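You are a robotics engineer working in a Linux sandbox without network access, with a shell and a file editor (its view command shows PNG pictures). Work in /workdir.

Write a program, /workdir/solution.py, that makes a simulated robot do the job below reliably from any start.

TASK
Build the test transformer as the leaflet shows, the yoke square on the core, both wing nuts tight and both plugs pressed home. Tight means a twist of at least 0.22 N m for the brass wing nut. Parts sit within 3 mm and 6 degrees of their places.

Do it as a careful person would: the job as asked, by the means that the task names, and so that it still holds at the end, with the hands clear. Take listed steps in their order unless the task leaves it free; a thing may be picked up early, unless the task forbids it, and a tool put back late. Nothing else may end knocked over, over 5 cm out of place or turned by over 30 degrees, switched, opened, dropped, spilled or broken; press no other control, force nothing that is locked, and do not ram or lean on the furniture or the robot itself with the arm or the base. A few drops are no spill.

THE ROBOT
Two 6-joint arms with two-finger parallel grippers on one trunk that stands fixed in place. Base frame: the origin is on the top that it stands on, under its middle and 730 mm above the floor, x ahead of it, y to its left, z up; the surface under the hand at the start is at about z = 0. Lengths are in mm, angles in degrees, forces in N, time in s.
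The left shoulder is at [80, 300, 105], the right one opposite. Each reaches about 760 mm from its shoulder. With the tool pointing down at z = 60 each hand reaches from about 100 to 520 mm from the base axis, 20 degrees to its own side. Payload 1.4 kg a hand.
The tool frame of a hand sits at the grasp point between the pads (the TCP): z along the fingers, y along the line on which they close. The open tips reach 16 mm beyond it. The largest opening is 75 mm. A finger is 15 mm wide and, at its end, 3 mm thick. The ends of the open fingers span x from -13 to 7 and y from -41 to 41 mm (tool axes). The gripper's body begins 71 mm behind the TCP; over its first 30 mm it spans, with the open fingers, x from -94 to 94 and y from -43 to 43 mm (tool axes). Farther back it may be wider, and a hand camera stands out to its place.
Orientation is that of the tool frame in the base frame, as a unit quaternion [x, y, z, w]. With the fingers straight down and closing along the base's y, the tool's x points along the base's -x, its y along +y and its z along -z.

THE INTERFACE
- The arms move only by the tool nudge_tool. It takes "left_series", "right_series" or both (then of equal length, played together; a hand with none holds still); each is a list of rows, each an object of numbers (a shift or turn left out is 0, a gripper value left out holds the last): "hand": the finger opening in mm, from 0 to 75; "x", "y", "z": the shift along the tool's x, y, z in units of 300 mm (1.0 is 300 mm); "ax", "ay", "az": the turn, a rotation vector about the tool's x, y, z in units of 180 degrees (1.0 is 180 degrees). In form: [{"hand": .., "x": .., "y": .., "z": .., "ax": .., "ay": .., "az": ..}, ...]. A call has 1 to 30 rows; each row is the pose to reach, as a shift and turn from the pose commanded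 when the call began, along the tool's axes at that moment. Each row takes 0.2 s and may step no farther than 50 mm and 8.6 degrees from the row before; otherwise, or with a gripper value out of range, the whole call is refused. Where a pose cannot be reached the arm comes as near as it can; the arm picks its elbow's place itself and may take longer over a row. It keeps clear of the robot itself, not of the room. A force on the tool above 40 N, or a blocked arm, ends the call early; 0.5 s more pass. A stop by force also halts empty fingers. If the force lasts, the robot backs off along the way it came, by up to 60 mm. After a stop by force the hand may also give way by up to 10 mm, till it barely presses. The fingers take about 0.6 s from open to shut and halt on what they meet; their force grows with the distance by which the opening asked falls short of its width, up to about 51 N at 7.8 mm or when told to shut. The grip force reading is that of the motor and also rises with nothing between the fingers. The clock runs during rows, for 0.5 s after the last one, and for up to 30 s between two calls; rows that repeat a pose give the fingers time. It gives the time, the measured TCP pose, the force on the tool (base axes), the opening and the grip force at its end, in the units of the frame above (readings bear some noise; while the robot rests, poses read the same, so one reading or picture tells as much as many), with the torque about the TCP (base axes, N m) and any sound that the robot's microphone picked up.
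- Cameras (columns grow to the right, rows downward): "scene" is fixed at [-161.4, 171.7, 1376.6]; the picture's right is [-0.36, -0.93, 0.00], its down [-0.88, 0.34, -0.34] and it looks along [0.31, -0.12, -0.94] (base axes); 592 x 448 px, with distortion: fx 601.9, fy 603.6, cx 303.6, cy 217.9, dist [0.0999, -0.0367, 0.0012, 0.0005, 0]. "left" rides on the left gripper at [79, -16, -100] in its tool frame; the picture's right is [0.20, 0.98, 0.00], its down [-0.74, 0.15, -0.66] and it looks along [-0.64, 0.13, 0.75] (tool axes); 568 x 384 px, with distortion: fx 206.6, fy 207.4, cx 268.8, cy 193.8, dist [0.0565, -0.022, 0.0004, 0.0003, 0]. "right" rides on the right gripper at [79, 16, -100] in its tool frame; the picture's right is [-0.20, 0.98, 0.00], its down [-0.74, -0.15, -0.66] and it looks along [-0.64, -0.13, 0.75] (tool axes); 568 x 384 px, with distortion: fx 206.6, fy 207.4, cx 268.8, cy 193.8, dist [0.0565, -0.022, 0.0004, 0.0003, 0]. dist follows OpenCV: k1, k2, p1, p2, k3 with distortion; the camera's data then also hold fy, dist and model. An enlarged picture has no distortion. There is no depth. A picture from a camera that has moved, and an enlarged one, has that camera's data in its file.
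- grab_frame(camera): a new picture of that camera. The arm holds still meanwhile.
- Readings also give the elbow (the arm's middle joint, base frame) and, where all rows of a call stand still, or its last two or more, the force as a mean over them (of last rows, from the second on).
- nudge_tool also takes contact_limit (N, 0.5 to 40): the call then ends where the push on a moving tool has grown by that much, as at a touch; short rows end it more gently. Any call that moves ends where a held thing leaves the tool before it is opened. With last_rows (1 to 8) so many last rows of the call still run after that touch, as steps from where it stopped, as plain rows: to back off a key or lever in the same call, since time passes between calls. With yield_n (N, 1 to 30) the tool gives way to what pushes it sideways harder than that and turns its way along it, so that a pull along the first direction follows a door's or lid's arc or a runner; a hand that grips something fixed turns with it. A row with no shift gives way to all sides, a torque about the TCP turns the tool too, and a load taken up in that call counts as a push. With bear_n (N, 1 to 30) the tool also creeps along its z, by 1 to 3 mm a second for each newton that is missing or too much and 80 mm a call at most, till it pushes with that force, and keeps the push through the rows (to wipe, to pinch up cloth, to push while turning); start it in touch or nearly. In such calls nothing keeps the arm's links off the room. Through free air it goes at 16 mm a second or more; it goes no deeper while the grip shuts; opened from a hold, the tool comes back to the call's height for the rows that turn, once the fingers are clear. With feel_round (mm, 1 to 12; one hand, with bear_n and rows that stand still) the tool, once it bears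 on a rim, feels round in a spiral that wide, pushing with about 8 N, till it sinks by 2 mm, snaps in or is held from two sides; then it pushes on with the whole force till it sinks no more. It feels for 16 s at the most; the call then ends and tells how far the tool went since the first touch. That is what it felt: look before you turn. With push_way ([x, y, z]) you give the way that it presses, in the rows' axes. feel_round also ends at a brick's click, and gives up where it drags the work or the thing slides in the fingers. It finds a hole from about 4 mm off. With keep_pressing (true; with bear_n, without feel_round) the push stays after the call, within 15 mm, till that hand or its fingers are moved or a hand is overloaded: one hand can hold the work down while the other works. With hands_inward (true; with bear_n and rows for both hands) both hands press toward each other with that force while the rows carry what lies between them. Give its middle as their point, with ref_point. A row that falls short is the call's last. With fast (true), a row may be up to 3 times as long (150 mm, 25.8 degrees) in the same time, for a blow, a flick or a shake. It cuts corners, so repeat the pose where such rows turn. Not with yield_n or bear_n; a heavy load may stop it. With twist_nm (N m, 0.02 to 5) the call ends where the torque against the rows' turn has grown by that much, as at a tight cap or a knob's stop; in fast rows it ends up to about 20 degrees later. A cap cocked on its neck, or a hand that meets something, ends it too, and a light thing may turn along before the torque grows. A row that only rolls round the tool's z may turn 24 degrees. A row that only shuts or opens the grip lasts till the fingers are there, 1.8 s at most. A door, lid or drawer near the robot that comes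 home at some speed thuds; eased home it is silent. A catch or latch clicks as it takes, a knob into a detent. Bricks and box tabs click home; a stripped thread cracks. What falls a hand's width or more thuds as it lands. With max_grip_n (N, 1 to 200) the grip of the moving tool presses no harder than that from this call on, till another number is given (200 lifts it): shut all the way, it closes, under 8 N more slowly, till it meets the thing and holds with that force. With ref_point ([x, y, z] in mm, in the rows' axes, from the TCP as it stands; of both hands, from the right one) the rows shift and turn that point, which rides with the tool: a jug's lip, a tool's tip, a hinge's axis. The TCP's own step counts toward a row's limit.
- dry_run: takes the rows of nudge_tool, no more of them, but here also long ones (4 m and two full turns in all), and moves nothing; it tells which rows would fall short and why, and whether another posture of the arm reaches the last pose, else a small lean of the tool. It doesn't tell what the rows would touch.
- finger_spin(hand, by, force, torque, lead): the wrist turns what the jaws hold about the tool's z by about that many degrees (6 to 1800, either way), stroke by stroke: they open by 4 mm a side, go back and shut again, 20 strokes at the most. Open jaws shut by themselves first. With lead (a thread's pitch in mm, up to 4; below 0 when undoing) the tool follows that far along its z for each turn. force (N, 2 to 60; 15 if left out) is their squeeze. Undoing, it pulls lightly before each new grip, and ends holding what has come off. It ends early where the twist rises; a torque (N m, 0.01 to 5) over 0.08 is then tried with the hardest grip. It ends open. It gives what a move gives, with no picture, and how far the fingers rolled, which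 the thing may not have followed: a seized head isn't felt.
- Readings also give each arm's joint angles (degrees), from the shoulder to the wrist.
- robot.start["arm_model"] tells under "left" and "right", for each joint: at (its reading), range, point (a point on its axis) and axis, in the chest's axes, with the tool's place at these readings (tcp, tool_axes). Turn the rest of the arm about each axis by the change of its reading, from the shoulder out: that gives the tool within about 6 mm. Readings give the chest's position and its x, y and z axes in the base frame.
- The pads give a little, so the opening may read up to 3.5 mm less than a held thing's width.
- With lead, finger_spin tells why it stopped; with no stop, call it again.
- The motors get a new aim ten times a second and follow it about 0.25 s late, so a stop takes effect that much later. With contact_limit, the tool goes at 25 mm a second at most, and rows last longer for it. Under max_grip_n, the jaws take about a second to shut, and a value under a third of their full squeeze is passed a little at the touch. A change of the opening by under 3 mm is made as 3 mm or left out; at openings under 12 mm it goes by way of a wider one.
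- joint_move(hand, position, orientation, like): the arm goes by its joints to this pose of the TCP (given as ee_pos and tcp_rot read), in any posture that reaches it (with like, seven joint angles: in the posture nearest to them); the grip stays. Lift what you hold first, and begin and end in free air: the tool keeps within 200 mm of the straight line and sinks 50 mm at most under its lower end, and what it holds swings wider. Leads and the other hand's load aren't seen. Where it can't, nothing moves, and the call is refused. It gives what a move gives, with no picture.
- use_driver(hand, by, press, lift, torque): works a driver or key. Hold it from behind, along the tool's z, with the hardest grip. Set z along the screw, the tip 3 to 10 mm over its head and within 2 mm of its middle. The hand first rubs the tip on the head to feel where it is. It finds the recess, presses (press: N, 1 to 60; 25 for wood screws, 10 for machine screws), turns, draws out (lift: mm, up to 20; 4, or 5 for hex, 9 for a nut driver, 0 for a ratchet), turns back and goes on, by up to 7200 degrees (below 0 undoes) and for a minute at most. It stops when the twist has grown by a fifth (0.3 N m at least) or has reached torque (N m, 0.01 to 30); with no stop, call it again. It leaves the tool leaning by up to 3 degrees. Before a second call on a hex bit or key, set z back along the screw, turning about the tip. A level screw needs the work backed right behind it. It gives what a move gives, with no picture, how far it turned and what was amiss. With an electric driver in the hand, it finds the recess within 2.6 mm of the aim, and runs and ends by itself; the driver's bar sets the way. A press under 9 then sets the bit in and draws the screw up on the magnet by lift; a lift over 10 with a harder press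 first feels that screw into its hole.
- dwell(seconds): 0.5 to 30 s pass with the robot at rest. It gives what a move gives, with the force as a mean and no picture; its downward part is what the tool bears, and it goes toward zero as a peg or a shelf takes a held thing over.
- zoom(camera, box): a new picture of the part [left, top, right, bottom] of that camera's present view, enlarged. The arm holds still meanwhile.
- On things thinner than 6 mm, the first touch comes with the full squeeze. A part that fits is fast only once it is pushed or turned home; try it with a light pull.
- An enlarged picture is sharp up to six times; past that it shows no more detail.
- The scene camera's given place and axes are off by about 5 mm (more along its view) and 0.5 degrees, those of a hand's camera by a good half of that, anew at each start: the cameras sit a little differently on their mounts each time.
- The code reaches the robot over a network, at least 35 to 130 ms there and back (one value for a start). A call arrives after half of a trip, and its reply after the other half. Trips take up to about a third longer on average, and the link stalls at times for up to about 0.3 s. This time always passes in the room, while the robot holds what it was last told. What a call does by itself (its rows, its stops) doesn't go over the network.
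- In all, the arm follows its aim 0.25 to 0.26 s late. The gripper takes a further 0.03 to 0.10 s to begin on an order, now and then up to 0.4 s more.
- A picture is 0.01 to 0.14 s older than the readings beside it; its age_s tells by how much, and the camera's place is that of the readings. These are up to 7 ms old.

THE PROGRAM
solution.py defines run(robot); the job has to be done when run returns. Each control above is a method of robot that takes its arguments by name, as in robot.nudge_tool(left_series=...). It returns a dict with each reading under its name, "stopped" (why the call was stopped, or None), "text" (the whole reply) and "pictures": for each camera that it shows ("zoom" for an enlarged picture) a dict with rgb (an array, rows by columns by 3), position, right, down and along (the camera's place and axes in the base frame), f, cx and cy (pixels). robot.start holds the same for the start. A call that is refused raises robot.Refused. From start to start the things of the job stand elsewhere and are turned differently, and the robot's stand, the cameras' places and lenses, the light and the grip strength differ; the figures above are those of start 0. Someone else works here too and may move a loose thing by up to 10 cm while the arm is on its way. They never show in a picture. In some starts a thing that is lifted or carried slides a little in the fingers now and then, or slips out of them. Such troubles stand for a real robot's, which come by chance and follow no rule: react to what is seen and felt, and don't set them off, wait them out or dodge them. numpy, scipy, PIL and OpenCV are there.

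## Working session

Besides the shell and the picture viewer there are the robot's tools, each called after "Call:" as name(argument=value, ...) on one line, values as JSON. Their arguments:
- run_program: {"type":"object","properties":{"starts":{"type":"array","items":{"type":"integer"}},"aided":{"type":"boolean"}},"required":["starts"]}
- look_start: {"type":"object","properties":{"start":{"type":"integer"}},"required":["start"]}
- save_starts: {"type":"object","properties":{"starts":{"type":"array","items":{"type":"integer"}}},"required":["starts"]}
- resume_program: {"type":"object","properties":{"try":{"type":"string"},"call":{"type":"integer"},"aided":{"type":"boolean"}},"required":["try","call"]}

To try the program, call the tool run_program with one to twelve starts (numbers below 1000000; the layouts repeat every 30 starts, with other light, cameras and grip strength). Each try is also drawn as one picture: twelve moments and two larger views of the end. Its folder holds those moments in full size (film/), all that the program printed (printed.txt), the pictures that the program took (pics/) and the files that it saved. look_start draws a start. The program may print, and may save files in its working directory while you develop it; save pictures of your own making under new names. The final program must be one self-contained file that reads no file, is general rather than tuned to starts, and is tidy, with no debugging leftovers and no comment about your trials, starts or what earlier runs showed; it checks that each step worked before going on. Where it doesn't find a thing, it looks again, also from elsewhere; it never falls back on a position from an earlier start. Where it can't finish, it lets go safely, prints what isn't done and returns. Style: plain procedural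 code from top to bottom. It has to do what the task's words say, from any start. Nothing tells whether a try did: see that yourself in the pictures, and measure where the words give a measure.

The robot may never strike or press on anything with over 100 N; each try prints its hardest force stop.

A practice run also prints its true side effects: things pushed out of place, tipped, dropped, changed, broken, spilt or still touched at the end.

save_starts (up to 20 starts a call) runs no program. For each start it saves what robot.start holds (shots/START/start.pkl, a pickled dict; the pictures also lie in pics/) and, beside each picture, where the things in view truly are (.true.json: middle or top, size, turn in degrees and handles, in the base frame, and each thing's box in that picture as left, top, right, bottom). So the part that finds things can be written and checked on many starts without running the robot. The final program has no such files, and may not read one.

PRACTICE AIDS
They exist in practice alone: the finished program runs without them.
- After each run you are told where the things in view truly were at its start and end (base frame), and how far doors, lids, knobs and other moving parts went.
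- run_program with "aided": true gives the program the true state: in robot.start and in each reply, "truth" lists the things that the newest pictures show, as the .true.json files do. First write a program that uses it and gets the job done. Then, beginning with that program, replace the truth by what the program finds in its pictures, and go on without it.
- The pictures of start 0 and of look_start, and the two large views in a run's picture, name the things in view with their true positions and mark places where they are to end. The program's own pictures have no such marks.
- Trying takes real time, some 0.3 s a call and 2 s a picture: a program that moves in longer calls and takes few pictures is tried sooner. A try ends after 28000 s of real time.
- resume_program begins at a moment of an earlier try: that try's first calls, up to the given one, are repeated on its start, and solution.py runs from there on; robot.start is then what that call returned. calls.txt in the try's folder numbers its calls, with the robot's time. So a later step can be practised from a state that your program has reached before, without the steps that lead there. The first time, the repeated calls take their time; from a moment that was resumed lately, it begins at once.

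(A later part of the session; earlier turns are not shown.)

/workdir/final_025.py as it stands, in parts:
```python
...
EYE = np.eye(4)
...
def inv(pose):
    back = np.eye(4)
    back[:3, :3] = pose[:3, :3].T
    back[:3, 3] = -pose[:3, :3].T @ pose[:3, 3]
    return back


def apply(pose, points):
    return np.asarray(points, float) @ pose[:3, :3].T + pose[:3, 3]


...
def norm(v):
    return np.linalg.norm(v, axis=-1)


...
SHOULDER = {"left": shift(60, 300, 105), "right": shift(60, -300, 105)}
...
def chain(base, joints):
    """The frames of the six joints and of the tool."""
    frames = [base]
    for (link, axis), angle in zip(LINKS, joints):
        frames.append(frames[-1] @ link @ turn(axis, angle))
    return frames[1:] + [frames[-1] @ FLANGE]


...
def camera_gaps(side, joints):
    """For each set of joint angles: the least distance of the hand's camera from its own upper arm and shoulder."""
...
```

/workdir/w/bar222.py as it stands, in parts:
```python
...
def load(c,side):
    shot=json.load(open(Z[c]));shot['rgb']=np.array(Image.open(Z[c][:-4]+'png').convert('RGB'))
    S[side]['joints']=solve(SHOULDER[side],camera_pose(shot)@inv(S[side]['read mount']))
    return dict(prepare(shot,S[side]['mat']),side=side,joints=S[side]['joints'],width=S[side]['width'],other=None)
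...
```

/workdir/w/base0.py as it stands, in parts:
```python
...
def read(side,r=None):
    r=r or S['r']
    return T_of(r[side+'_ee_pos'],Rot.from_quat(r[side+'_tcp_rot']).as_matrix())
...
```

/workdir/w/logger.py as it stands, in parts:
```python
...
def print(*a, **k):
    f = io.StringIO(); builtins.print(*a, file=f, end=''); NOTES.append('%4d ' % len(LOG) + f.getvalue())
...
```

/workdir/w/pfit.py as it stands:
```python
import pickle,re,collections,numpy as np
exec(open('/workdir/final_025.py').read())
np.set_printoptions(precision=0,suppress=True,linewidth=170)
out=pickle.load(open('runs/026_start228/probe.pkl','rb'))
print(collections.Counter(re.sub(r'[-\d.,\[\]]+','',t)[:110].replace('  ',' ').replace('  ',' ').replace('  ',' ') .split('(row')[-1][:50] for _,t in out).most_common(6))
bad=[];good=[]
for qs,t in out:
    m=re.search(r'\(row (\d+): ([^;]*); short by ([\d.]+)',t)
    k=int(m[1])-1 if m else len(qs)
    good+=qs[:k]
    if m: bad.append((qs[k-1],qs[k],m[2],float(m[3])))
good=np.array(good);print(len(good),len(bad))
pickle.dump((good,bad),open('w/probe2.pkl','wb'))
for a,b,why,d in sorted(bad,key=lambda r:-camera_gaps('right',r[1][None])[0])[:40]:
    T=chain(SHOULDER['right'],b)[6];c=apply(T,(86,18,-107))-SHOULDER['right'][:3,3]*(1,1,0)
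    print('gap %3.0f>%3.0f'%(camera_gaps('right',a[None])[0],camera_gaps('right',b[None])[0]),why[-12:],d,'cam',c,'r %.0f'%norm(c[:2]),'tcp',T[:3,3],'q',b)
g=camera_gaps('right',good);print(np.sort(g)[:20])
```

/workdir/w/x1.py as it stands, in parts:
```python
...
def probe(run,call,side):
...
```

```bash
cd /workdir; python3 w/pfit.py | cut -c1-200; python3 - <<'EOF'
import pickle,glob,numpy as np
out=pickle.load(open('/workdir/runs/026_start228/probe.pkl','rb'))
n=0
for qs,t in out:
    if 'body' in t and n<2: print(t[-700:]);print('--');n+=1
mins=[]
for f in sorted(glob.glob('/workdir/runs/0[12]*/log.pkl')):
    try: L=pickle.load(open(f,'rb'))
    except Exception as e: continue
    a=[e['aim'][s][2] for e in L for s in e.get('aim',{}) if e['aim'][s] is not None]
    if len(a)>300: mins.append(round(min(a)))
print(sorted(mins))
EOF
```

```text
[('every row is in reach', 203), (" : the arm would meet the robot's body; short by m", 57)]
6059 57
gap  45> 45 robot's body 10.0 cam [102.   7. 181.] r 102 tcp [ 169. -378.   72.] q [-75. -40.  57.  63.  23.  32.]
gap  47> 44 robot's body 6.0 cam [ 20. 123.  75.] r 125 tcp [ 181. -271.   75.] q [ 62. -26.  54.  82. -47. 101.]
gap  44> 42 robot's body 13.0 cam [-11. 114.  53.] r 114 tcp [ 182. -170.   19.] q [ 79.   1.  49.  53. -45.  45.]
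gap  41> 38 robot's body 13.0 cam [ 45. 100.  40.] r 110 tcp [ 236. -165.   71.] q [ 73. -37.  69.  19. -56.  21.]
gap  38> 37 robot's body 11.0 cam [ -6. 100. 147.] r 101 tcp [ 165. -203.   65.] q [ 13. -53.  62.  56.  17.  33.]
gap  42> 36 robot's body 4.0 cam [-47. -96. 144.] r 107 tcp [ 143. -376.  101.] q [-70. -43.  47.  82.  33. -87.]
gap  37> 35 robot's body 10.0 cam [ 46. -90. 145.] r 101 tcp [ 190. -304.   76.] q [ -2. -46.  53.  66.  13. -61.]
gap  43> 33 robot's body 5.0 cam [ 33. 100.  41.] r 105 tcp [ 178. -309.   55.] q [ 49.   2.  51.  83. -48.  97.]
gap  33> 31 robot's body 2.0 cam [127.  54. 191.] r 138 tcp [ 244. -313.   84.] q [ 59.  21.  63.  64. -67. -39.]
gap  32> 31 robot's body 3.0 cam [43. 95. 59.] r 105 tcp [ 214. -286.   70.] q [ 52. -18.  54.  71. -56.  77.]
gap  30> 30 robot's body 7.0 cam [  -7. -104.   63.] r 104 tcp [ 187. -373.   51.] q [-70. -19.  54.  69.  48. -89.]
gap  27> 28 robot's body 12.0 cam [ 63. -50. 211.] r 80 tcp [ 162. -292.   92.] q [ 40. -30.  47.  78. -11. -39.]
gap  24> 24 robot's body 7.0 cam [ 42. -90.  63.] r 99 tcp [ 224. -452.   44.] q [-75. -15.  57.  32.  53. -30.]
gap  17> 16 robot's body 5.0 cam [110.   1. 159.] r 110 tcp [ 167. -230.   39.] q [-45.  28.  61.  61.  44.  15.]
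gap  14> 14 robot's body 12.0 cam [ 20. -81. 142.] r 83 tcp [ 148. -334.   32.] q [-14. -21.  54.  66.   7. -46.]
gap  12> 13 robot's body 14.0 cam [ 60. -65.  73.] r 88 tcp [ 174. -239.   60.] q [-16. -34.  58.  73.  47. -89.]
gap  14> 13 robot's body 4.0 cam [ 67. -46. 135.] r 81 tcp [ 165. -247.   46.] q [ 28. -33.  55.  63.  10. -48.]
gap  14> 12 robot's body 4.0 cam [ 98. -12. 133.] r 99 tcp [ 201. -244.   20.] q [-58.  38.  67.  44.  59.  15.]
gap  12>  9 robot's body 5.0 cam [ 80. -14. 110.] r 81 tcp [ 229. -410.   67.] q [-80. -33.  71.  25.  58.  14.]
gap  11>  9 robot's body 4.0 cam [ 50.  47. 239.] r 68 tcp [ 207. -220.  145.] q [-52. -25.  73.  76.  78.  13.]
gap   5>  5 robot's body 6.0 cam [ 77. -19. 103.] r 79 tcp [ 160. -440.   39.] q [-73. -43.  65.  40.  14.  17.]
gap   5>  4 robot's body 8.0 cam [ 37. -67. 111.] r 77 tcp [ 222. -422.   85.] q [  3. -43.  67.  33. -45. -25.]
gap   4>  4 robot's body 4.0 cam [19. 74. 67.] r 76 tcp [ 203. -269.   24.] q [ 22. -53.  69.  44. -16.  30.]
gap   5>  2 robot's body 3.0 cam [  9. -68. 151.] r 69 tcp [ 145. -479.  117.] q [ -8. -21.  67.  37. -76. -25.]
gap   3>  1 robot's body 6.0 cam [ 32.  51. 200.] r 60 tcp [ 154. -252.   77.] q [-16. -23.  51.  73.  24.   9.]
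gap   3>  1 robot's body 4.0 cam [ 76.   7. 117.] r 76 tcp [ 224. -227.   34.] q [ 56. -23.  60.  41. -29. -23.]
gap   3>  1 robot's body 6.0 cam [52. 51. 32.] r 73 tcp [ 146. -125.   84.] q [ 10. -25.  68.  46.  81. -62.]
gap   4>  1 robot's body 14.0 cam [ 34.  66. 111.] r 74 tcp [ 182. -154.   41.] q [  2. -14.  65.  33.  57.   4.]
gap   1>  0 robot's body 9.0 cam [ 86.  27. 173.] r 90 tcp [ 159. -301.   38.] q [ 59.  14.  53.  70. -24. -25.]
gap   3>  0 robot's body 6.0 cam [ 66. -30. 101.] r 72 tcp [ 264. -342.   95.] q [ 40. -24.  71.  19. -74. -22.]
gap   4> -1 robot's body 3.0 cam [ 69. -31. 102.] r 76 tcp [ 232. -373.   19.] q [-74.   7.  62.  34.  62.  -2.]
gap   1> -1 robot's body 5.0 cam [ 71. -18. 119.] r 73 tcp [ 204. -229.   42.] q [ 38. -36.  58.  48.  -3. -33.]
gap  -0> -2 robot's body 4.0 cam [-10.  76.  96.] r 77 tcp [ 182. -235.   54.] q [ 54. -41.  59.  58. -31.  39.]
gap   5> -2 robot's body 4.0 cam [ 46. -53.  65.] r 70 tcp [ 216. -435.   49.] q [ 12.  -0.  72.  11. -77. -14.]
gap  -2> -2 robot's body 4.0 cam [ 82.  -6. 102.] r 82 tcp [ 218. -410.  153.] q [ 17. -41.  55.  56. -73.  38.]
gap   1> -2 robot's body 3.0 cam [ 70.   6. 120.] r 70 tcp [ 206. -380.   43.] q [-53. -35.  60.  45.  22.  10.]
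gap   1> -4 robot's body 4.0 cam [54. 42. 75.] r 68 tcp [ 227. -183.   47.] q [-16.  -1.  67.  25.  76. -11.]
gap  -2> -4 robot's body 4.0 cam [59. 45. 97.] r 74 tcp [ 185. -359.   34.] q [ -6. -31.  58.  53. -23.  30.]
gap  -1> -5 robot's body 8.0 cam [ 48. -11. 170.] r 50 tcp [ 199. -234.  100.] q [ 55. -40.  50.  61. -22. -19.]
gap  -2> -5 robot's body 14.0 cam [ 31.  52. 199.] r 60 tcp [ 164. -313.  101.] q [-58. -43.  51.  77.  28.   5.]
[-12. -12. -11. -11. -10.  -9.  -9.  -9.  -8.  -8.  -8.  -7.  -7.  -7.  -7.  -7.  -6.  -6.  -6.  -6.]
right hand would fall short: row 22, 23, 24 (row 22: the arm would meet the robot's body; short by 6.0 mm and 4.0 degrees; no clear posture reaches the last pose from here; it does with the tool turned by [-1.0, 22.0, -20.0] degrees about the base axes)
--
right hand would fall short: row 20, 21, 22, 23, 24 (row 20: the arm would meet the robot's body; short by 10.0 mm and 4.0 degrees; no clear posture reaches the last pose from here)
--
[-72, -70, -69, -69, -68, -68, -68, -68, -67, -66, -66, -63, -63, -61, -61, -61, -60, -60, -59, -59, -59, -57, -57, -57, -56, -55, -55, -55, -55, -55, -55, -55, -54, -54, -54, -53, -52, -52, -51, -50, -50, -50, -49, -49, -49, -49, -48, -48, -48, -48, -47, -47, -47, -47, -47, -46, -46, -45, -44, -44, -43, -43, -43, -42, -41, -39, -39, -38, -38, -38, -37, -37, -36, -34, -34, -34]
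```

```bash
cd /workdir; cat > w/pfit2.py <<'EOF'
import pickle,numpy as np
exec(open('/workdir/final_025.py').read())
np.set_printoptions(precision=0,suppress=True,linewidth=190)
good,bad=pickle.load(open('w/probe2.pkl','rb'))
B=np.array([b for a,b,_,_ in bad])
def feats(Q):
    out={}
    F=[chain(SHOULDER['right'],q) for q in Q]
    T=np.array([f[6] for f in F]);U=np.array([inv(f[1]) for f in F])
    pts={'cam':[(86,18,-107)],'back':[(-90,0,-70)],'front':[(90,0,-70)],'sideA':[(0,40,-85)],'sideB':[(0,-40,-85)],'body':[(-44,0,-110)],'tip':[(0,0,10)],'fA':[(0,40,10)],'fB':[(0,-40,10)]}
    for k,p in pts.items():
        P=T[:,:3,:3]@np.array(p[0],float)+T[:,:3,3]
        out[k]=P-(60,-300,0)
        out[k+'U']=np.einsum('nij,nj->ni',U[:,:3,:3],P)+U[:,:3,3]
    return out
G,Bf=feats(good),feats(B)
cg=camera_gaps('right',B)
for i in np.argsort(-cg)[:22]:
    print('%3.0f'%cg[i],*['%s %s'%(k,Bf[k][i]) for k in('cam','camU','back','tip')],B[i])
# closest good camera places by height
c=G['cam'];r=norm(c[:,:2])
for z in range(0,260,20):
    m=(c[:,2]>=z)&(c[:,2]<z+20)
    if m.any(): i=np.flatnonzero(m)[np.argsort(r[m])[:4]];print('good cam z',z,m.sum(),r[i],c[i].tolist().__len__(),c[i][:,:2].ravel())
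c=G['tip'];r=norm(c[:,:2])
for z in range(0,160,20):
    m=(c[:,2]>=z)&(c[:,2]<z+20)
    if m.any(): i=np.flatnonzero(m)[np.argsort(r[m])[:4]];print('good tip z',z,m.sum(),r[i],c[i][:,:2].ravel())
EOF
python3 w/pfit2.py
```

```text
 45 cam [102.   7. 181.] camU [ 48. 100.  59.] back [  58. -161.  130.] tip [114. -78.  63.] [-75. -40.  57.  63.  23.  32.]
 44 cam [ 20. 123.  75.] camU [ 75.  40. -70.] back [139.  45. 186.] tip [127.  23.  68.] [ 62. -26.  54.  82. -47. 101.]
 42 cam [-11. 114.  53.] camU [ 90.  33. -51.] back [134. 212.  97.] tip [129. 127.  12.] [ 79.   1.  49.  53. -45.  45.]
 38 cam [ 45. 100.  40.] camU [  31.  -14. -106.] back [144. 170. 174.] tip [185. 136.  66.] [ 73. -37.  69.  19. -56.  21.]
 37 cam [ -6. 100. 147.] camU [32. 99. 28.] back [165.  42. 145.] tip [108. 101.  56.] [ 13. -53.  62.  56.  17.  33.]
 36 cam [-47. -96. 144.] camU [ 67. -76.  -8.] back [119. -63. 209.] tip [ 88. -74.  93.] [-70. -43.  47.  82.  33. -87.]
 35 cam [ 46. -90. 145.] camU [ 49. -89.   7.] back [149.  56. 170.] tip [132.  -2.  66.] [ -2. -46.  53.  66.  13. -61.]
 33 cam [ 33. 100.  41.] camU [ 79.  40. -61.] back [172.  43. 141.] tip [121. -17.  50.] [ 49.   2.  51.  83. -48.  97.]
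 31 cam [127.  54. 191.] camU [ 54. -81. 113.] back [117.  44.  11.] tip [190. -20.  82.] [ 59.  21.  63.  64. -67. -39.]
 31 cam [43. 95. 59.] camU [ 63.  25. -69.] back [178.  58. 172.] tip [159.   8.  65.] [ 52. -18.  54.  71. -56.  77.]
 30 cam [  -7. -104.   63.] camU [ 58. -42. -64.] back [ 145. -100.  161.] tip [134. -69.  45.] [-70. -19.  54.  69.  48. -89.]
 28 cam [ 63. -50. 211.] camU [ 51. -79.  94.] back [115. 109. 144.] tip [103.   6.  82.] [ 40. -30.  47.  78. -11. -39.]
 24 cam [ 42. -90.  63.] camU [ 64.  17. -61.] back [ 150. -211.  141.] tip [ 172. -152.   38.] [-75. -15.  57.  32.  53. -30.]
 16 cam [110.   1. 159.] camU [26. 78. 75.] back [113. -28. -19.] tip [107.  79.  36.] [-45.  28.  61.  61.  44.  15.]
 14 cam [ 20. -81. 142.] camU [ 31. -74.  28.] back [174.   2.  98.] tip [ 87. -32.  22.] [-14. -21.  54.  66.   7. -46.]
 13 cam [ 60. -65.  73.] camU [ 28. -46. -57.] back [132.  68. 172.] tip [115.  69.  53.] [-16. -34.  58.  73.  47. -89.]
 13 cam [ 67. -46. 135.] camU [ 32. -72.  15.] back [127. 124. 132.] tip [105.  55.  36.] [ 28. -33.  55.  63.  10. -48.]
 12 cam [ 98. -12. 133.] camU [16. 77. 48.] back [110. -31. -46.] tip [146.  64.  18.] [-58.  38.  67.  44.  59.  15.]
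  9 cam [ 80. -14. 110.] camU [ 9. 76.  0.] back [ 112. -191.  123.] tip [ 178. -111.   62.] [-80. -33.  71.  25.  58.  14.]
  9 cam [ 50.  47. 239.] camU [ 32.  68. 132.] back [131. -20.  92.] tip [154.  87. 144.] [-52. -25.  73.  76.  78.  13.]
  5 cam [ 77. -19. 103.] camU [ 14.  68. -16.] back [  74. -197.  135.] tip [ 104. -144.   31.] [-73. -43.  65.  40.  14.  17.]
  4 cam [ 37. -67. 111.] camU [ 14. -69.  -5.] back [212. -43. 150.] tip [ 166. -129.   79.] [  3. -43.  67.  33. -45. -25.]
good cam z 0 8 [80. 87. 91. 93.] 4 [ 72. -35.  74. -45.  90. -16.  93.   9.]
good cam z 20 16 [67. 74. 93. 94.] 4 [ 66.  13.  71.  20.  93.  -2.  77. -55.]
good cam z 40 37 [72. 74. 75. 77.] 4 [ 61. -39.  71. -21.  60.  44.  68.  37.]
good cam z 60 77 [77. 77. 81. 83.] 4 [ 72. -28.  58. -51.  75.  30.  80. -24.]
good cam z 80 114 [75. 77. 77. 79.] 4 [ 65.  37.  25.  72.  31.  71.  78. -15.]
good cam z 100 181 [74. 77. 78. 78.] 4 [ 73.  -5.  65.  42.  73. -27.  42. -66.]
good cam z 120 280 [62. 64. 68. 73.] 4 [ 41.  47. -42.  48.  40. -56.  65. -31.]
good cam z 140 385 [62. 62. 62. 62.] 4 [ 35.  51. -20.  59.  46.  41.  27.  56.]
good cam z 160 456 [44. 49. 50. 52.] 4 [ 17. -41.  49.  -9.  24. -44.  24. -46.]
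good cam z 180 566 [36. 40. 44. 45.] 4 [ 29. -20.  35. -19.  40. -20.  18. -42.]
good cam z 200 609 [27. 28. 29. 37.] 4 [ 20. -18.  19. -20.  17. -23.  36.  -8.]
good cam z 220 687 [28. 28. 30. 30.] 4 [ 23. -16.  25. -14. -14.  26.  28. -12.]
good cam z 240 711 [21. 22. 23. 26.] 4 [10. 19.  4. 21. -2. 23. 20. 17.]
good tip z 0 48 [118. 121. 122. 126.] [116.  23.  92.  78. 122.  14. 104.  70.]
good tip z 20 177 [103. 103. 108. 109.] [ 96. -36. 103.  -2. 108.  12. 109.   3.]
good tip z 40 318 [104. 113. 121. 122.] [100. -29. 108. -36.  80.  90. 114. -44.]
good tip z 60 379 [ 86. 102. 110. 112.] [ 85.   9.  79.  64.  91.  61. 103.  46.]
good tip z 80 454 [ 89.  93.  98. 102.] [ 89.  11.  93.  12.  97.  13. 102.   3.]
good tip z 100 524 [103. 109. 112. 116.] [102.  13. 108.  13. 110. -19. 113. -28.]
good tip z 120 619 [112. 114. 118. 121.] [108.  29. 114.  12. 115.  25. 120.  10.]
good tip z 140 632 [ 86.  91.  96. 124.] [ 85. -10.  90. -13.  95. -16. 124.  -2.]
```

```bash
cd /workdir; cat > w/pfit3.py <<'EOF'
import pickle,numpy as np
exec(open('/workdir/final_025.py').read())
np.set_printoptions(precision=0,suppress=True,linewidth=190)
good,bad=pickle.load(open('w/probe2.pkl','rb'))
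B=np.array([b for a,b,_,_ in bad])
def axis_pts(Q):
    F=[chain(SHOULDER['right'],q) for q in Q]
    out=[]
    for f in F:
        up=apply(f[1],[(0,0,z) for z in range(0,265,12)])
        base=np.array([(60,-300,z) for z in range(0,110,10)],float)
        out.append(apply(inv(f[6]),np.vstack([base,up])))
    return np.array(out)
G,Bp=axis_pts(good),axis_pts(B)
np.savez('w/probe3.npz',G=G,B=Bp)
cam=np.array((86,18,-107))
cg=camera_gaps('right',B)
for i in np.argsort(-cg):
    d=norm(Bp[i]-cam);k=d.argmin()
    print('%3.0f'%cg[i],'k',k,'d %.0f'%d[k],'pt',Bp[i][k],'dir',(Bp[i][k]-cam)/d[k]*100,'short',bad[i][3])
print()
d=norm(G-cam);k=d.argmin(1);dm=d.min(1)
for i in np.argsort(dm)[:150:4]: print('good k',k[i],'d %.0f'%dm[i],'dir',(G[i][k[i]]-cam)/dm[i]*100)
EOF
python3 w/pfit3.py
```

```text
 45 k 16 d 111 pt [  69.  -90. -124.] dir [-15. -98. -16.] short 10.0
 44 k 11 d 110 pt [ 44. -79. -74.] dir [-38. -87.  30.] short 6.0
 42 k 11 d 109 pt [ 124.  -84. -106.] dir [ 35. -94.   1.] short 13.0
 38 k 4 d 110 pt [ 148.  -58. -157.] dir [ 57. -69. -45.] short 13.0
 37 k 13 d 104 pt [  53.  -80. -118.] dir [-31. -94. -10.] short 11.0
 36 k 11 d 102 pt [ 45.  77. -35.] dir [-41.  58.  71.] short 4.0
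 35 k 12 d 101 pt [ 36.  97. -68.] dir [-49.  78.  39.] short 10.0
 33 k 4 d 105 pt [104. -51. -30.] dir [ 17. -66.  73.] short 5.0
 31 k 20 d 97 pt [  75.   94. -167.] dir [-11.  78. -62.] short 2.0
 31 k 11 d 97 pt [ 74. -78. -99.] dir [-12. -99.   9.] short 3.0
 30 k 11 d 96 pt [ 44. 102. -89.] dir [-44.  88.  19.] short 7.0
 28 k 19 d 94 pt [ 67. 109. -95.] dir [-21.  97.  13.] short 12.0
 24 k 11 d 90 pt [ 121.   83. -158.] dir [ 39.  72. -57.] short 7.0
 16 k 17 d 82 pt [  88.  -52. -150.] dir [  3. -85. -52.] short 5.0
 14 k 13 d 80 pt [ 52.  84. -79.] dir [-43.  83.  35.] short 12.0
 13 k 11 d 79 pt [ 37.  78. -90.] dir [-62.  76.  21.] short 14.0
 13 k 12 d 79 pt [ 54.  83. -76.] dir [-41.  82.  39.] short 4.0
 12 k 15 d 79 pt [  89.  -29. -170.] dir [  4. -59. -80.] short 4.0
  9 k 11 d 77 pt [  85.  -24. -171.] dir [ -1. -55. -83.] short 5.0
  9 k 22 d 75 pt [  92.  -26. -167.] dir [  9. -58. -81.] short 4.0
  5 k 11 d 71 pt [  85.  -47. -136.] dir [ -1. -91. -41.] short 6.0
  4 k 11 d 71 pt [  80.   67. -158.] dir [ -9.  69. -72.] short 8.0
  4 k 11 d 76 pt [  54.  -46. -133.] dir [-42. -84. -35.] short 4.0
  2 k 15 d 68 pt [  94.   38. -172.] dir [ 11.  30. -95.] short 3.0
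  1 k 18 d 67 pt [ 102.  -48. -109.] dir [ 24. -97.  -3.] short 6.0
  1 k 11 d 67 pt [  91.   80. -131.] dir [  7.  93. -36.] short 4.0
  1 k 3 d 73 pt [ 119.   68. -148.] dir [ 46.  69. -56.] short 6.0
  1 k 11 d 67 pt [ 101.  -22. -158.] dir [ 22. -60. -77.] short 14.0
  0 k 17 d 67 pt [  80.   84. -112.] dir [-9. 99. -8.] short 9.0
  0 k 11 d 67 pt [  89.   31. -172.] dir [  5.  19. -98.] short 6.0
 -1 k 11 d 65 pt [ 115.  -12. -157.] dir [ 45. -46. -76.] short 3.0
 -1 k 11 d 65 pt [  78.   82. -105.] dir [-13.  99.   3.] short 5.0
 -2 k 11 d 64 pt [ 78. -45. -96.] dir [-13. -98.  18.] short 4.0
 -2 k 7 d 70 pt [ 117.   31. -168.] dir [ 45.  19. -87.] short 4.0
 -2 k 11 d 64 pt [ 119.  -24. -142.] dir [ 52. -66. -55.] short 4.0
 -2 k 11 d 64 pt [  98.  -43. -121.] dir [ 18. -96. -22.] short 3.0
 -4 k 11 d 66 pt [ 103.   37. -168.] dir [ 25.  28. -92.] short 4.0
 -4 k 11 d 62 pt [ 87. -43. -99.] dir [  2. -99.  13.] short 4.0
 -5 k 15 d 61 pt [ 104.   77. -109.] dir [30. 95. -3.] short 8.0
 -5 k 19 d 61 pt [ 102.  -41. -112.] dir [ 25. -96.  -8.] short 14.0
 -5 k 14 d 61 pt [ 124.   53. -138.] dir [ 63.  58. -52.] short 5.0
 -5 k 18 d 61 pt [  84.  -10. -161.] dir [ -4. -46. -89.] short 7.0
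 -6 k 11 d 60 pt [ 90.  77. -95.] dir [ 7. 98. 20.] short 7.0
 -6 k 17 d 60 pt [  85.   78. -114.] dir [ -1.  99. -12.] short 9.0
 -6 k 11 d 60 pt [ 132.   43. -137.] dir [ 76.  42. -49.] short 10.0
 -6 k 11 d 60 pt [ 116.   66. -126.] dir [ 51.  81. -31.] short 13.0
 -7 k 13 d 60 pt [ 131.   56. -105.] dir [76. 65.  3.] short 4.0
 -7 k 11 d 60 pt [ 108.   16. -163.] dir [ 36.  -4. -93.] short 5.0
 -7 k 11 d 59 pt [ 126.   -1. -145.] dir [ 69. -32. -65.] short 10.0
 -8 k 11 d 58 pt [ 136.   36. -132.] dir [ 85.  31. -42.] short 6.0
 -9 k 15 d 57 pt [103.  58. -70.] dir [30. 70. 65.] short 6.0
-10 k 11 d 56 pt [103. -10. -61.] dir [ 31. -49.  81.] short 6.0
-12 k 11 d 54 pt [ 125.   49. -129.] dir [ 72.  57. -40.] short 6.0
-13 k 15 d 53 pt [ 119.  -11. -137.] dir [ 61. -55. -57.] short 8.0
-17 k 17 d 49 pt [ 128.   -6. -114.] dir [ 86. -49. -14.] short 6.0
-19 k 16 d 47 pt [ 119.   51. -110.] dir [71. 70. -6.] short 12.0
-23 k 17 d 43 pt [126.  20. -92.] dir [93.  4. 35.] short 6.0

good k 17 d 54 dir [91.  5. 42.]
good k 16 d 56 dir [97. 13. 23.]
good k 20 d 58 dir [ 74. -43.  52.]
good k 19 d 59 dir [45. 89.  6.]
good k 19 d 60 dir [ 91. -22.  36.]
good k 18 d 60 dir [ 18. -66. -73.]
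good k 13 d 61 dir [ 76.  13. -64.]
good k 20 d 61 dir [ -9.  34. -94.]
good k 11 d 61 dir [ 51.   6. -86.]
good k 15 d 62 dir [  9. -61. -78.]
good k 15 d 62 dir [37. 63. 68.]
good k 20 d 62 dir [ 21.  70. -69.]
good k 11 d 62 dir [-0. 54. 84.]
good k 15 d 63 dir [98. 15. 10.]
good k 11 d 64 dir [ 16. -96.  23.]
good k 17 d 64 dir [26. 96. 10.]
good k 15 d 64 dir [-18. -38. -91.]
good k 18 d 64 dir [58. 69. 44.]
good k 11 d 64 dir [92. 38. -8.]
good k 13 d 65 dir [-46. -63.  63.]
good k 20 d 65 dir [ 39.  77. -50.]
good k 19 d 65 dir [59. 79. 17.]
good k 21 d 66 dir [ 83. -52.  22.]
good k 14 d 66 dir [ 71.  60. -38.]
good k 11 d 67 dir [ 2. 99. 14.]
good k 13 d 67 dir [ 15. -92.  36.]
good k 18 d 67 dir [ 12.  98. -13.]
good k 11 d 67 dir [ 28. -90.  32.]
good k 11 d 67 dir [ 68. -73.   8.]
good k 17 d 67 dir [ 22.  76. -61.]
good k 11 d 68 dir [ 16. -98.  10.]
good k 21 d 68 dir [ 67.  71. -21.]
good k 17 d 68 dir [ 46.  87. -20.]
good k 11 d 69 dir [71. 70. -8.]
good k 12 d 69 dir [ 1. 63. 78.]
good k 11 d 69 dir [ 20.  95. -25.]
good k 19 d 70 dir [13. 99.  3.]
good k 16 d 70 dir [57. 82.  1.]
```

```bash
cd /workdir; cat > w/pfit4.py <<'EOF'
import pickle,numpy as np
exec(open('/workdir/final_025.py').read())
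np.set_printoptions(precision=0,suppress=True,linewidth=190)
good,bad=pickle.load(open('w/probe2.pkl','rb'))
B=np.array([b for a,b,_,_ in bad]);cg=camera_gaps('right',B)
good=good[camera_gaps('right',good)<90];print(len(good))
def frames(Q): return np.array([[EYE]+chain(SHOULDER['right'],q) for q in Q])
FG,FB=frames(good),frames(B)
un=cg>5
names=['world','j1','upper','fore','w4','w5','w6','tool']
best=[]
rng=np.random.default_rng(0)
def explain(a,b,P,Q):
    # P points in frame a, Q points in frame b
    def d(F):
        M=np.linalg.inv(F[:,b])@F[:,a]
        X=np.einsum('nij,pj->npi',M[:,:3,:3],P)+M[:,None,:3,3]
        return norm(X-Q[None])
    g=d(FG).min(0);x=d(FB[un])
    return x<g[None],g
for a in (7,5,4):
  for b in (0,1,2,3):
    if a-b<2: continue
    res=[]
    for it in range(14):
        n=1500
        P=rng.uniform((-110,-70,-200),(130,70,20),(n,3)) if a==7 else rng.uniform(-90,110,(n,3))
        Q={0:rng.uniform((-40,-420,0),(160,-180,130),(n,3)),1:rng.uniform((-70,-70,-100),(70,70,50),(n,3)),2:rng.uniform((-50,-50,-50),(50,50,280),(n,3)),3:rng.uniform((-40,-40,-40),(260,40,100),(n,3))}[b]
        e,g=explain(a,b,P,Q)
        for k in np.argsort(-e.sum(0))[:2]: res.append((e[:,k].sum(),P[k],Q[k],g[k],np.flatnonzero(e[:,k])))
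    res.sort(key=lambda r:-r[0])
    for r in res[:2]: print(names[a],names[b],r[0],'of',un.sum(),r[1],r[2],'%.0f'%r[3],r[4])
print(cg[un])
EOF
time python3 w/pfit4.py
```

```text
5933
tool world 5 of 20 [  28.  -49. -160.] [  51. -206.  109.] 67 [ 0  6 14 15 19]
tool world 5 of 20 [  38.  -35. -177.] [  34. -194.  126.] 57 [ 0  6 14 15 19]
tool j1 4 of 20 [-38.  62. -58.] [49. 45. -8.] 50 [ 1  2 12 13]
tool j1 4 of 20 [-41.  49. -38.] [21. 21.  3.] 79 [ 1 10 12 18]
tool upper 5 of 20 [-62.   9. -70.] [ 40.  16. -25.] 83 [ 1  2  4 10 13]
tool upper 5 of 20 [-18.  64.   2.] [-36.  39. -42.] 71 [ 1  2 10 13 18]
tool fore 3 of 20 [-66. -10. -50.] [198.   6. -37.] 124 [ 0 18 19]
tool fore 2 of 20 [ -61.  -38. -192.] [95. 25. 15.] 119 [ 0 19]
w5 world 5 of 20 [ 90. -25. -78.] [  62. -292.  102.] 63 [ 1  2  3 11 12]
w5 world 4 of 20 [ 69. -63. 108.] [  24. -404.   81.] 172 [ 4  5 17 18]
w5 j1 6 of 20 [ 82. -47. -14.] [ 68. -29.  13.] 60 [ 1  2 11 12 13 17]
w5 j1 6 of 20 [102. -10. -37.] [48. -1. 18.] 61 [ 1  2 10 11 13 17]
w5 upper 5 of 20 [101. -13. -72.] [-20.  -2.   2.] 74 [ 1  2 11 13 17]
w5 upper 5 of 20 [105. -25.   5.] [ 35. -16. -36.] 82 [ 1  2 11 13 17]
w5 fore 1 of 20 [-35. -53. -65.] [ 44. -13.  59.] 139 [19]
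w5 fore 1 of 20 [ 72.  84. -29.] [47. 22. 59.] 184 [4]
w4 world 3 of 20 [94. 78. -8.] [  42. -366.   78.] 148 [4 7 8]
w4 world 3 of 20 [95. 16. 55.] [ 115. -333.   22.] 100 [3 4 7]
w4 j1 2 of 20 [88. 89.  3.] [-70. -18. -71.] 208 [4 7]
w4 j1 2 of 20 [84. 37.  7.] [-25. -22. -67.] 151 [4 7]
w4 upper 2 of 20 [ 89. -36. -82.] [ 44.  45. 159.] 104 [ 0 19]
w4 upper 2 of 20 [  9. 103. -23.] [ 21.  48. 245.] 208 [ 0 19]
[44. 35. 13. 16.  9. 30. 42. 12.  9. 24. 28. 37. 13. 14. 38. 31. 31. 45. 36. 33.]
real	6m22.818s
user	4m45.482s
sys	1m0.409s
```

```bash
cd /workdir; rm -rf src_025; cp -r src src_025; cat /tmp/ed1.py | head -12; grep -h "robot's body" -r runs/0*/notes.txt runs/025_start228/calls.txt 2>/dev/null | head -5 | cut -c1-300; python3 - <<'EOF'
import pickle,glob
n=0
for f in sorted(glob.glob('/workdir/runs/0*/log.pkl')):
    try: L=pickle.load(open(f,'rb'))
    except Exception: continue
    for i,e in enumerate(L):
        t=e['reply'].get('text','')
        if 'would meet' in t and e['name']!='dry_run':
            n+=1
            if n<8: print(f,i,e['name'],'| stopped:',e['reply'].get('stopped'),'|',t[max(0,t.index('would meet')-120):t.index('would meet')+80].replace('\n',' '))
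print(n)
EOF
```

```text
import re
def sub(f,a,b,n=1):
    s=open('src/'+f).read()
    assert s.count(a)>=1,(f,a)
    assert n==0 or s.count(a)==n,(f,a,s.count(a))
    open('src/'+f,'w').write(s.replace(a,b))
# 1 match
sub('25_paint.py','''    """Fits a model that is near this pose: by its edges, and unless that is good, by its paints first."""
''','''    """Fits a model that is near this pose: by its edges, and unless that is good, by its paints first.

    A fit that could slide along the edges which it has met is also tried farther along them.
    """Traceback (most recent call last):
  File "<stdin>", line 7, in <module>
TypeError: tuple indices must be integers or slices, not str
```

```bash
cd /workdir; python3 - <<'EOF'
import pickle,glob
n=0
for f in sorted(glob.glob('/workdir/runs/0*/log.pkl')):
    try: L=pickle.load(open(f,'rb'))
    except Exception: continue
    for i,e in enumerate(L):
        if not isinstance(e,dict): break
        t=e['reply'].get('text','')
        if 'would meet' in t and e['name']!='dry_run':
            n+=1
            if n<10: print(f,i,e['name'],'| stopped:',e['reply'].get('stopped'),'|',t[max(0,t.index('would meet')-120):t.index('would meet')+80].replace('\n',' '))
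print(n)
EOF
grep -h "STOPPED" runs/0*/notes.txt | sed 's/^ *[0-9]* *[0-9.]* //' | sed 's/[0-9.]\+/N/g' | sort | uniq -c | sort -rn | head; grep -i "body" runs/025_start228/calls.txt | head -3
```

```text
/workdir/runs/012_start0/log.pkl 426 nudge_tool | stopped: None | 6] right_elbow: [-31.8, -258.1, 340.1] right hand out of reach, approached as far as the arm can: row 6 (row 6: the arm would meet the robot's body; short by 2.0 mm and 5.0 degrees) right joints allow
/workdir/runs/013_start6/log.pkl 483 nudge_tool | stopped: None | -0.8] left_elbow: [6.1, 373.9, 343.9] left hand out of reach, approached as far as the arm can: row 15 (row 15: the arm would meet the other arm; short by 5.0 mm and 1.0 degrees) right_ee_pos: [303.7,
/workdir/runs/013_start6/log.pkl 485 nudge_tool | stopped: None | , -2.0] left_elbow: [9.0, 369.1, 347.1] left hand out of reach, approached as far as the arm can: row 2 (row 2: the arm would meet the other arm; short by 15.0 mm and 8.0 degrees) right_ee_pos: [303.7
/workdir/runs/013_start6/log.pkl 487 nudge_tool | stopped: None | , -2.0] left_elbow: [9.0, 369.1, 347.1] left hand out of reach, approached as far as the arm can: row 1 (row 1: the arm would meet the other arm; short by 17.0 mm and 1.0 degrees) right_ee_pos: [303.7
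/workdir/runs/013_start6/log.pkl 489 nudge_tool | stopped: None | , -2.0] left_elbow: [9.0, 369.1, 347.1] left hand out of reach, approached as far as the arm can: row 1 (row 1: the arm would meet the other arm; short by 4.0 mm and 3.0 degrees) right_ee_pos: [303.7,
/workdir/runs/013_start6/log.pkl 491 nudge_tool | stopped: None | .1] right_elbow: [43.0, -326.9, 364.0] right hand out of reach, approached as far as the arm can: row 1 (row 1: the arm would meet the other arm; short by 21.0 mm and 2.0 degrees) right joints allow a
/workdir/runs/018_start56/log.pkl 443 nudge_tool | stopped: None | .8] right_elbow: [34.1, -180.1, 327.1] right hand out of reach, approached as far as the arm can: row 3 (row 3: the arm would meet the robot's body; short by 6.0 mm and 0.0 degrees) right joints allow
/workdir/runs/020_start86/log.pkl 375 nudge_tool | stopped: None | .9] right_elbow: [35.0, -181.0, 327.9] right hand out of reach, approached as far as the arm can: row 3 (row 3: the arm would meet the robot's body; short by 4.0 mm and 0.0 degrees) right joints allow
8
    674 STOPPED stopped in row N (left hand): the held thing left the tool; the commanded pose is now the measured one
     63 STOPPED stopped in row N (right hand): the held thing left the tool; the commanded pose is now the measured one
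      9 STOPPED stopped in row N (left hand): the force on the tool passed its limit at N N (the readings are from after the stop); the commanded pose is now the measured one
      8 STOPPED out of reach
      7 STOPPED stopped in row N (right hand): the force on the tool passed its limit at N N (the readings are from after the stop); the commanded pose is now the measured one
      2 STOPPED stopped in row N (right hand): the arm was blocked (hand on something outside); the commanded pose is now the measured one
      1 STOPPED stopped in row N (right hand): the arm was blocked (forearm on something outside); the commanded pose is now the measured one
```

```bash
cd /workdir; awk '$1>=436 && $1<=452' runs/018_start56/notes.txt | cut -c1-170; echo; awk '$1>=366 && $1<=382' runs/020_start86/notes.txt | cut -c1-170;  python3 - <<'EOF'
import pickle,numpy as np
exec(open('/workdir/final_025.py').read())
for f,i in (('012_start0',426),('018_start56',443),('020_start86',375)):
    L=pickle.load(open('/workdir/runs/%s/log.pkl'%f,'rb'));e=L[i]
    q=e['aim']['right'];print(f,len(e['args']['right_series']),q.round(0),camera_gaps('right',q[None]).round(0),e['reply']['right_ee_pos'])
print(camera_gaps('right',np.array([[59,7,38,79,-55,46],[59,15,44,64,-55,46.]])))
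EOF
```

```text
 437  797.6 held bridging plug met 0.96 like 0.92 seen 0.93 n 142
 437    moved in hand [-0.1 -0.   0.1  0.1  0.2 -0.1]
 438    borne 1.0 [-0.52 -0.12  5.33  0.2   0.01 -0.01]
 441 SNAP plan bridging plug t 804.0
 441    sits? bridging plug [ -51.36 -426.62 -102.5    -0.31  -90.      0.31]
 441  804.0 PLAN bridging plug right True tilt 50 > 40 width 32 to [258.02 -10.2  119.  ]
 443  807.9 search bridging plug met 1.00 like 0.88 seen 1.00 n 90
 444  812.0 STOPPED out of reach
 445  812.8 SETTLE right True [-0.03 -0.21  0.   -0.05  0.04  0.05]
 446  814.2 WENT WRONG pick bridging plug
 446 SNAP plan bridging plug t 814.2
 446    sits? bridging plug [ -50.22 -427.8  -100.99   -0.78  -89.92    0.59]
 446  814.2 PLAN bridging plug right False tilt 15 > 15 width 32 to [210.54 123.17  16.5 ]
 448  821.0 search bridging plug met 0.97 like 0.88 seen 1.00 n 101
 450  824.1 see bridging plug met 0.95 like 0.86 seen 1.00 n 165
 451    at part [ 0.07  0.11 -1.11 -0.23  0.25 -0.08] 1.1
 452    closed bridging plug 31.2 of 32

 367  690.8 held bridging plug met 0.97 like 0.91 seen 0.94 n 147
 367    moved in hand [ 0.2 -0.1 -0.8 -0.1  1.1 -0. ]
 369  692.9 held bridging plug met 0.76 like 0.92 seen 0.92 n 147
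 369    moved in hand [-0.9 -0.   1.2  0.2 -2.3  0.1]
 370    borne 1.0 [-0.08 -0.3   3.12 -0.16 -0.04  0.26]
 373 SNAP plan bridging plug t 699.0
 373  699.0 PLAN bridging plug right True tilt 50 > 40 width 32 to [256.92 -10.11 119.  ]
 375  703.1 search bridging plug met 1.00 like 0.87 seen 1.00 n 92
 376  706.9 STOPPED out of reach
 377  707.7 SETTLE right True [ 0.16  0.   -0.01 -0.14 -0.02  0.17]
 378  709.0 WENT WRONG pick bridging plug
 378 SNAP plan bridging plug t 709.0
 378  709.0 PLAN bridging plug right False tilt 15 > 15 width 32 to [209.18 123.16  16.5 ]
 380  715.6 search bridging plug met 0.96 like 0.88 seen 1.00 n 101
 382  718.5 see bridging plug met 0.96 like 0.84 seen 1.00 n 161
012_start0 24 [-20. -31.  46.  50.  20. -48.] [47.] [248.9, -332.4, 77.6]
018_start56 5 [-79. -34.  54.  56.  48. -72.] [38.] [188.1, -440.5, 60.9]
020_start86 5 [-78. -34.  54.  56.  48. -72.] [37.] [186.8, -441.4, 60.8]
[ 7.75421775 22.50178463]
```

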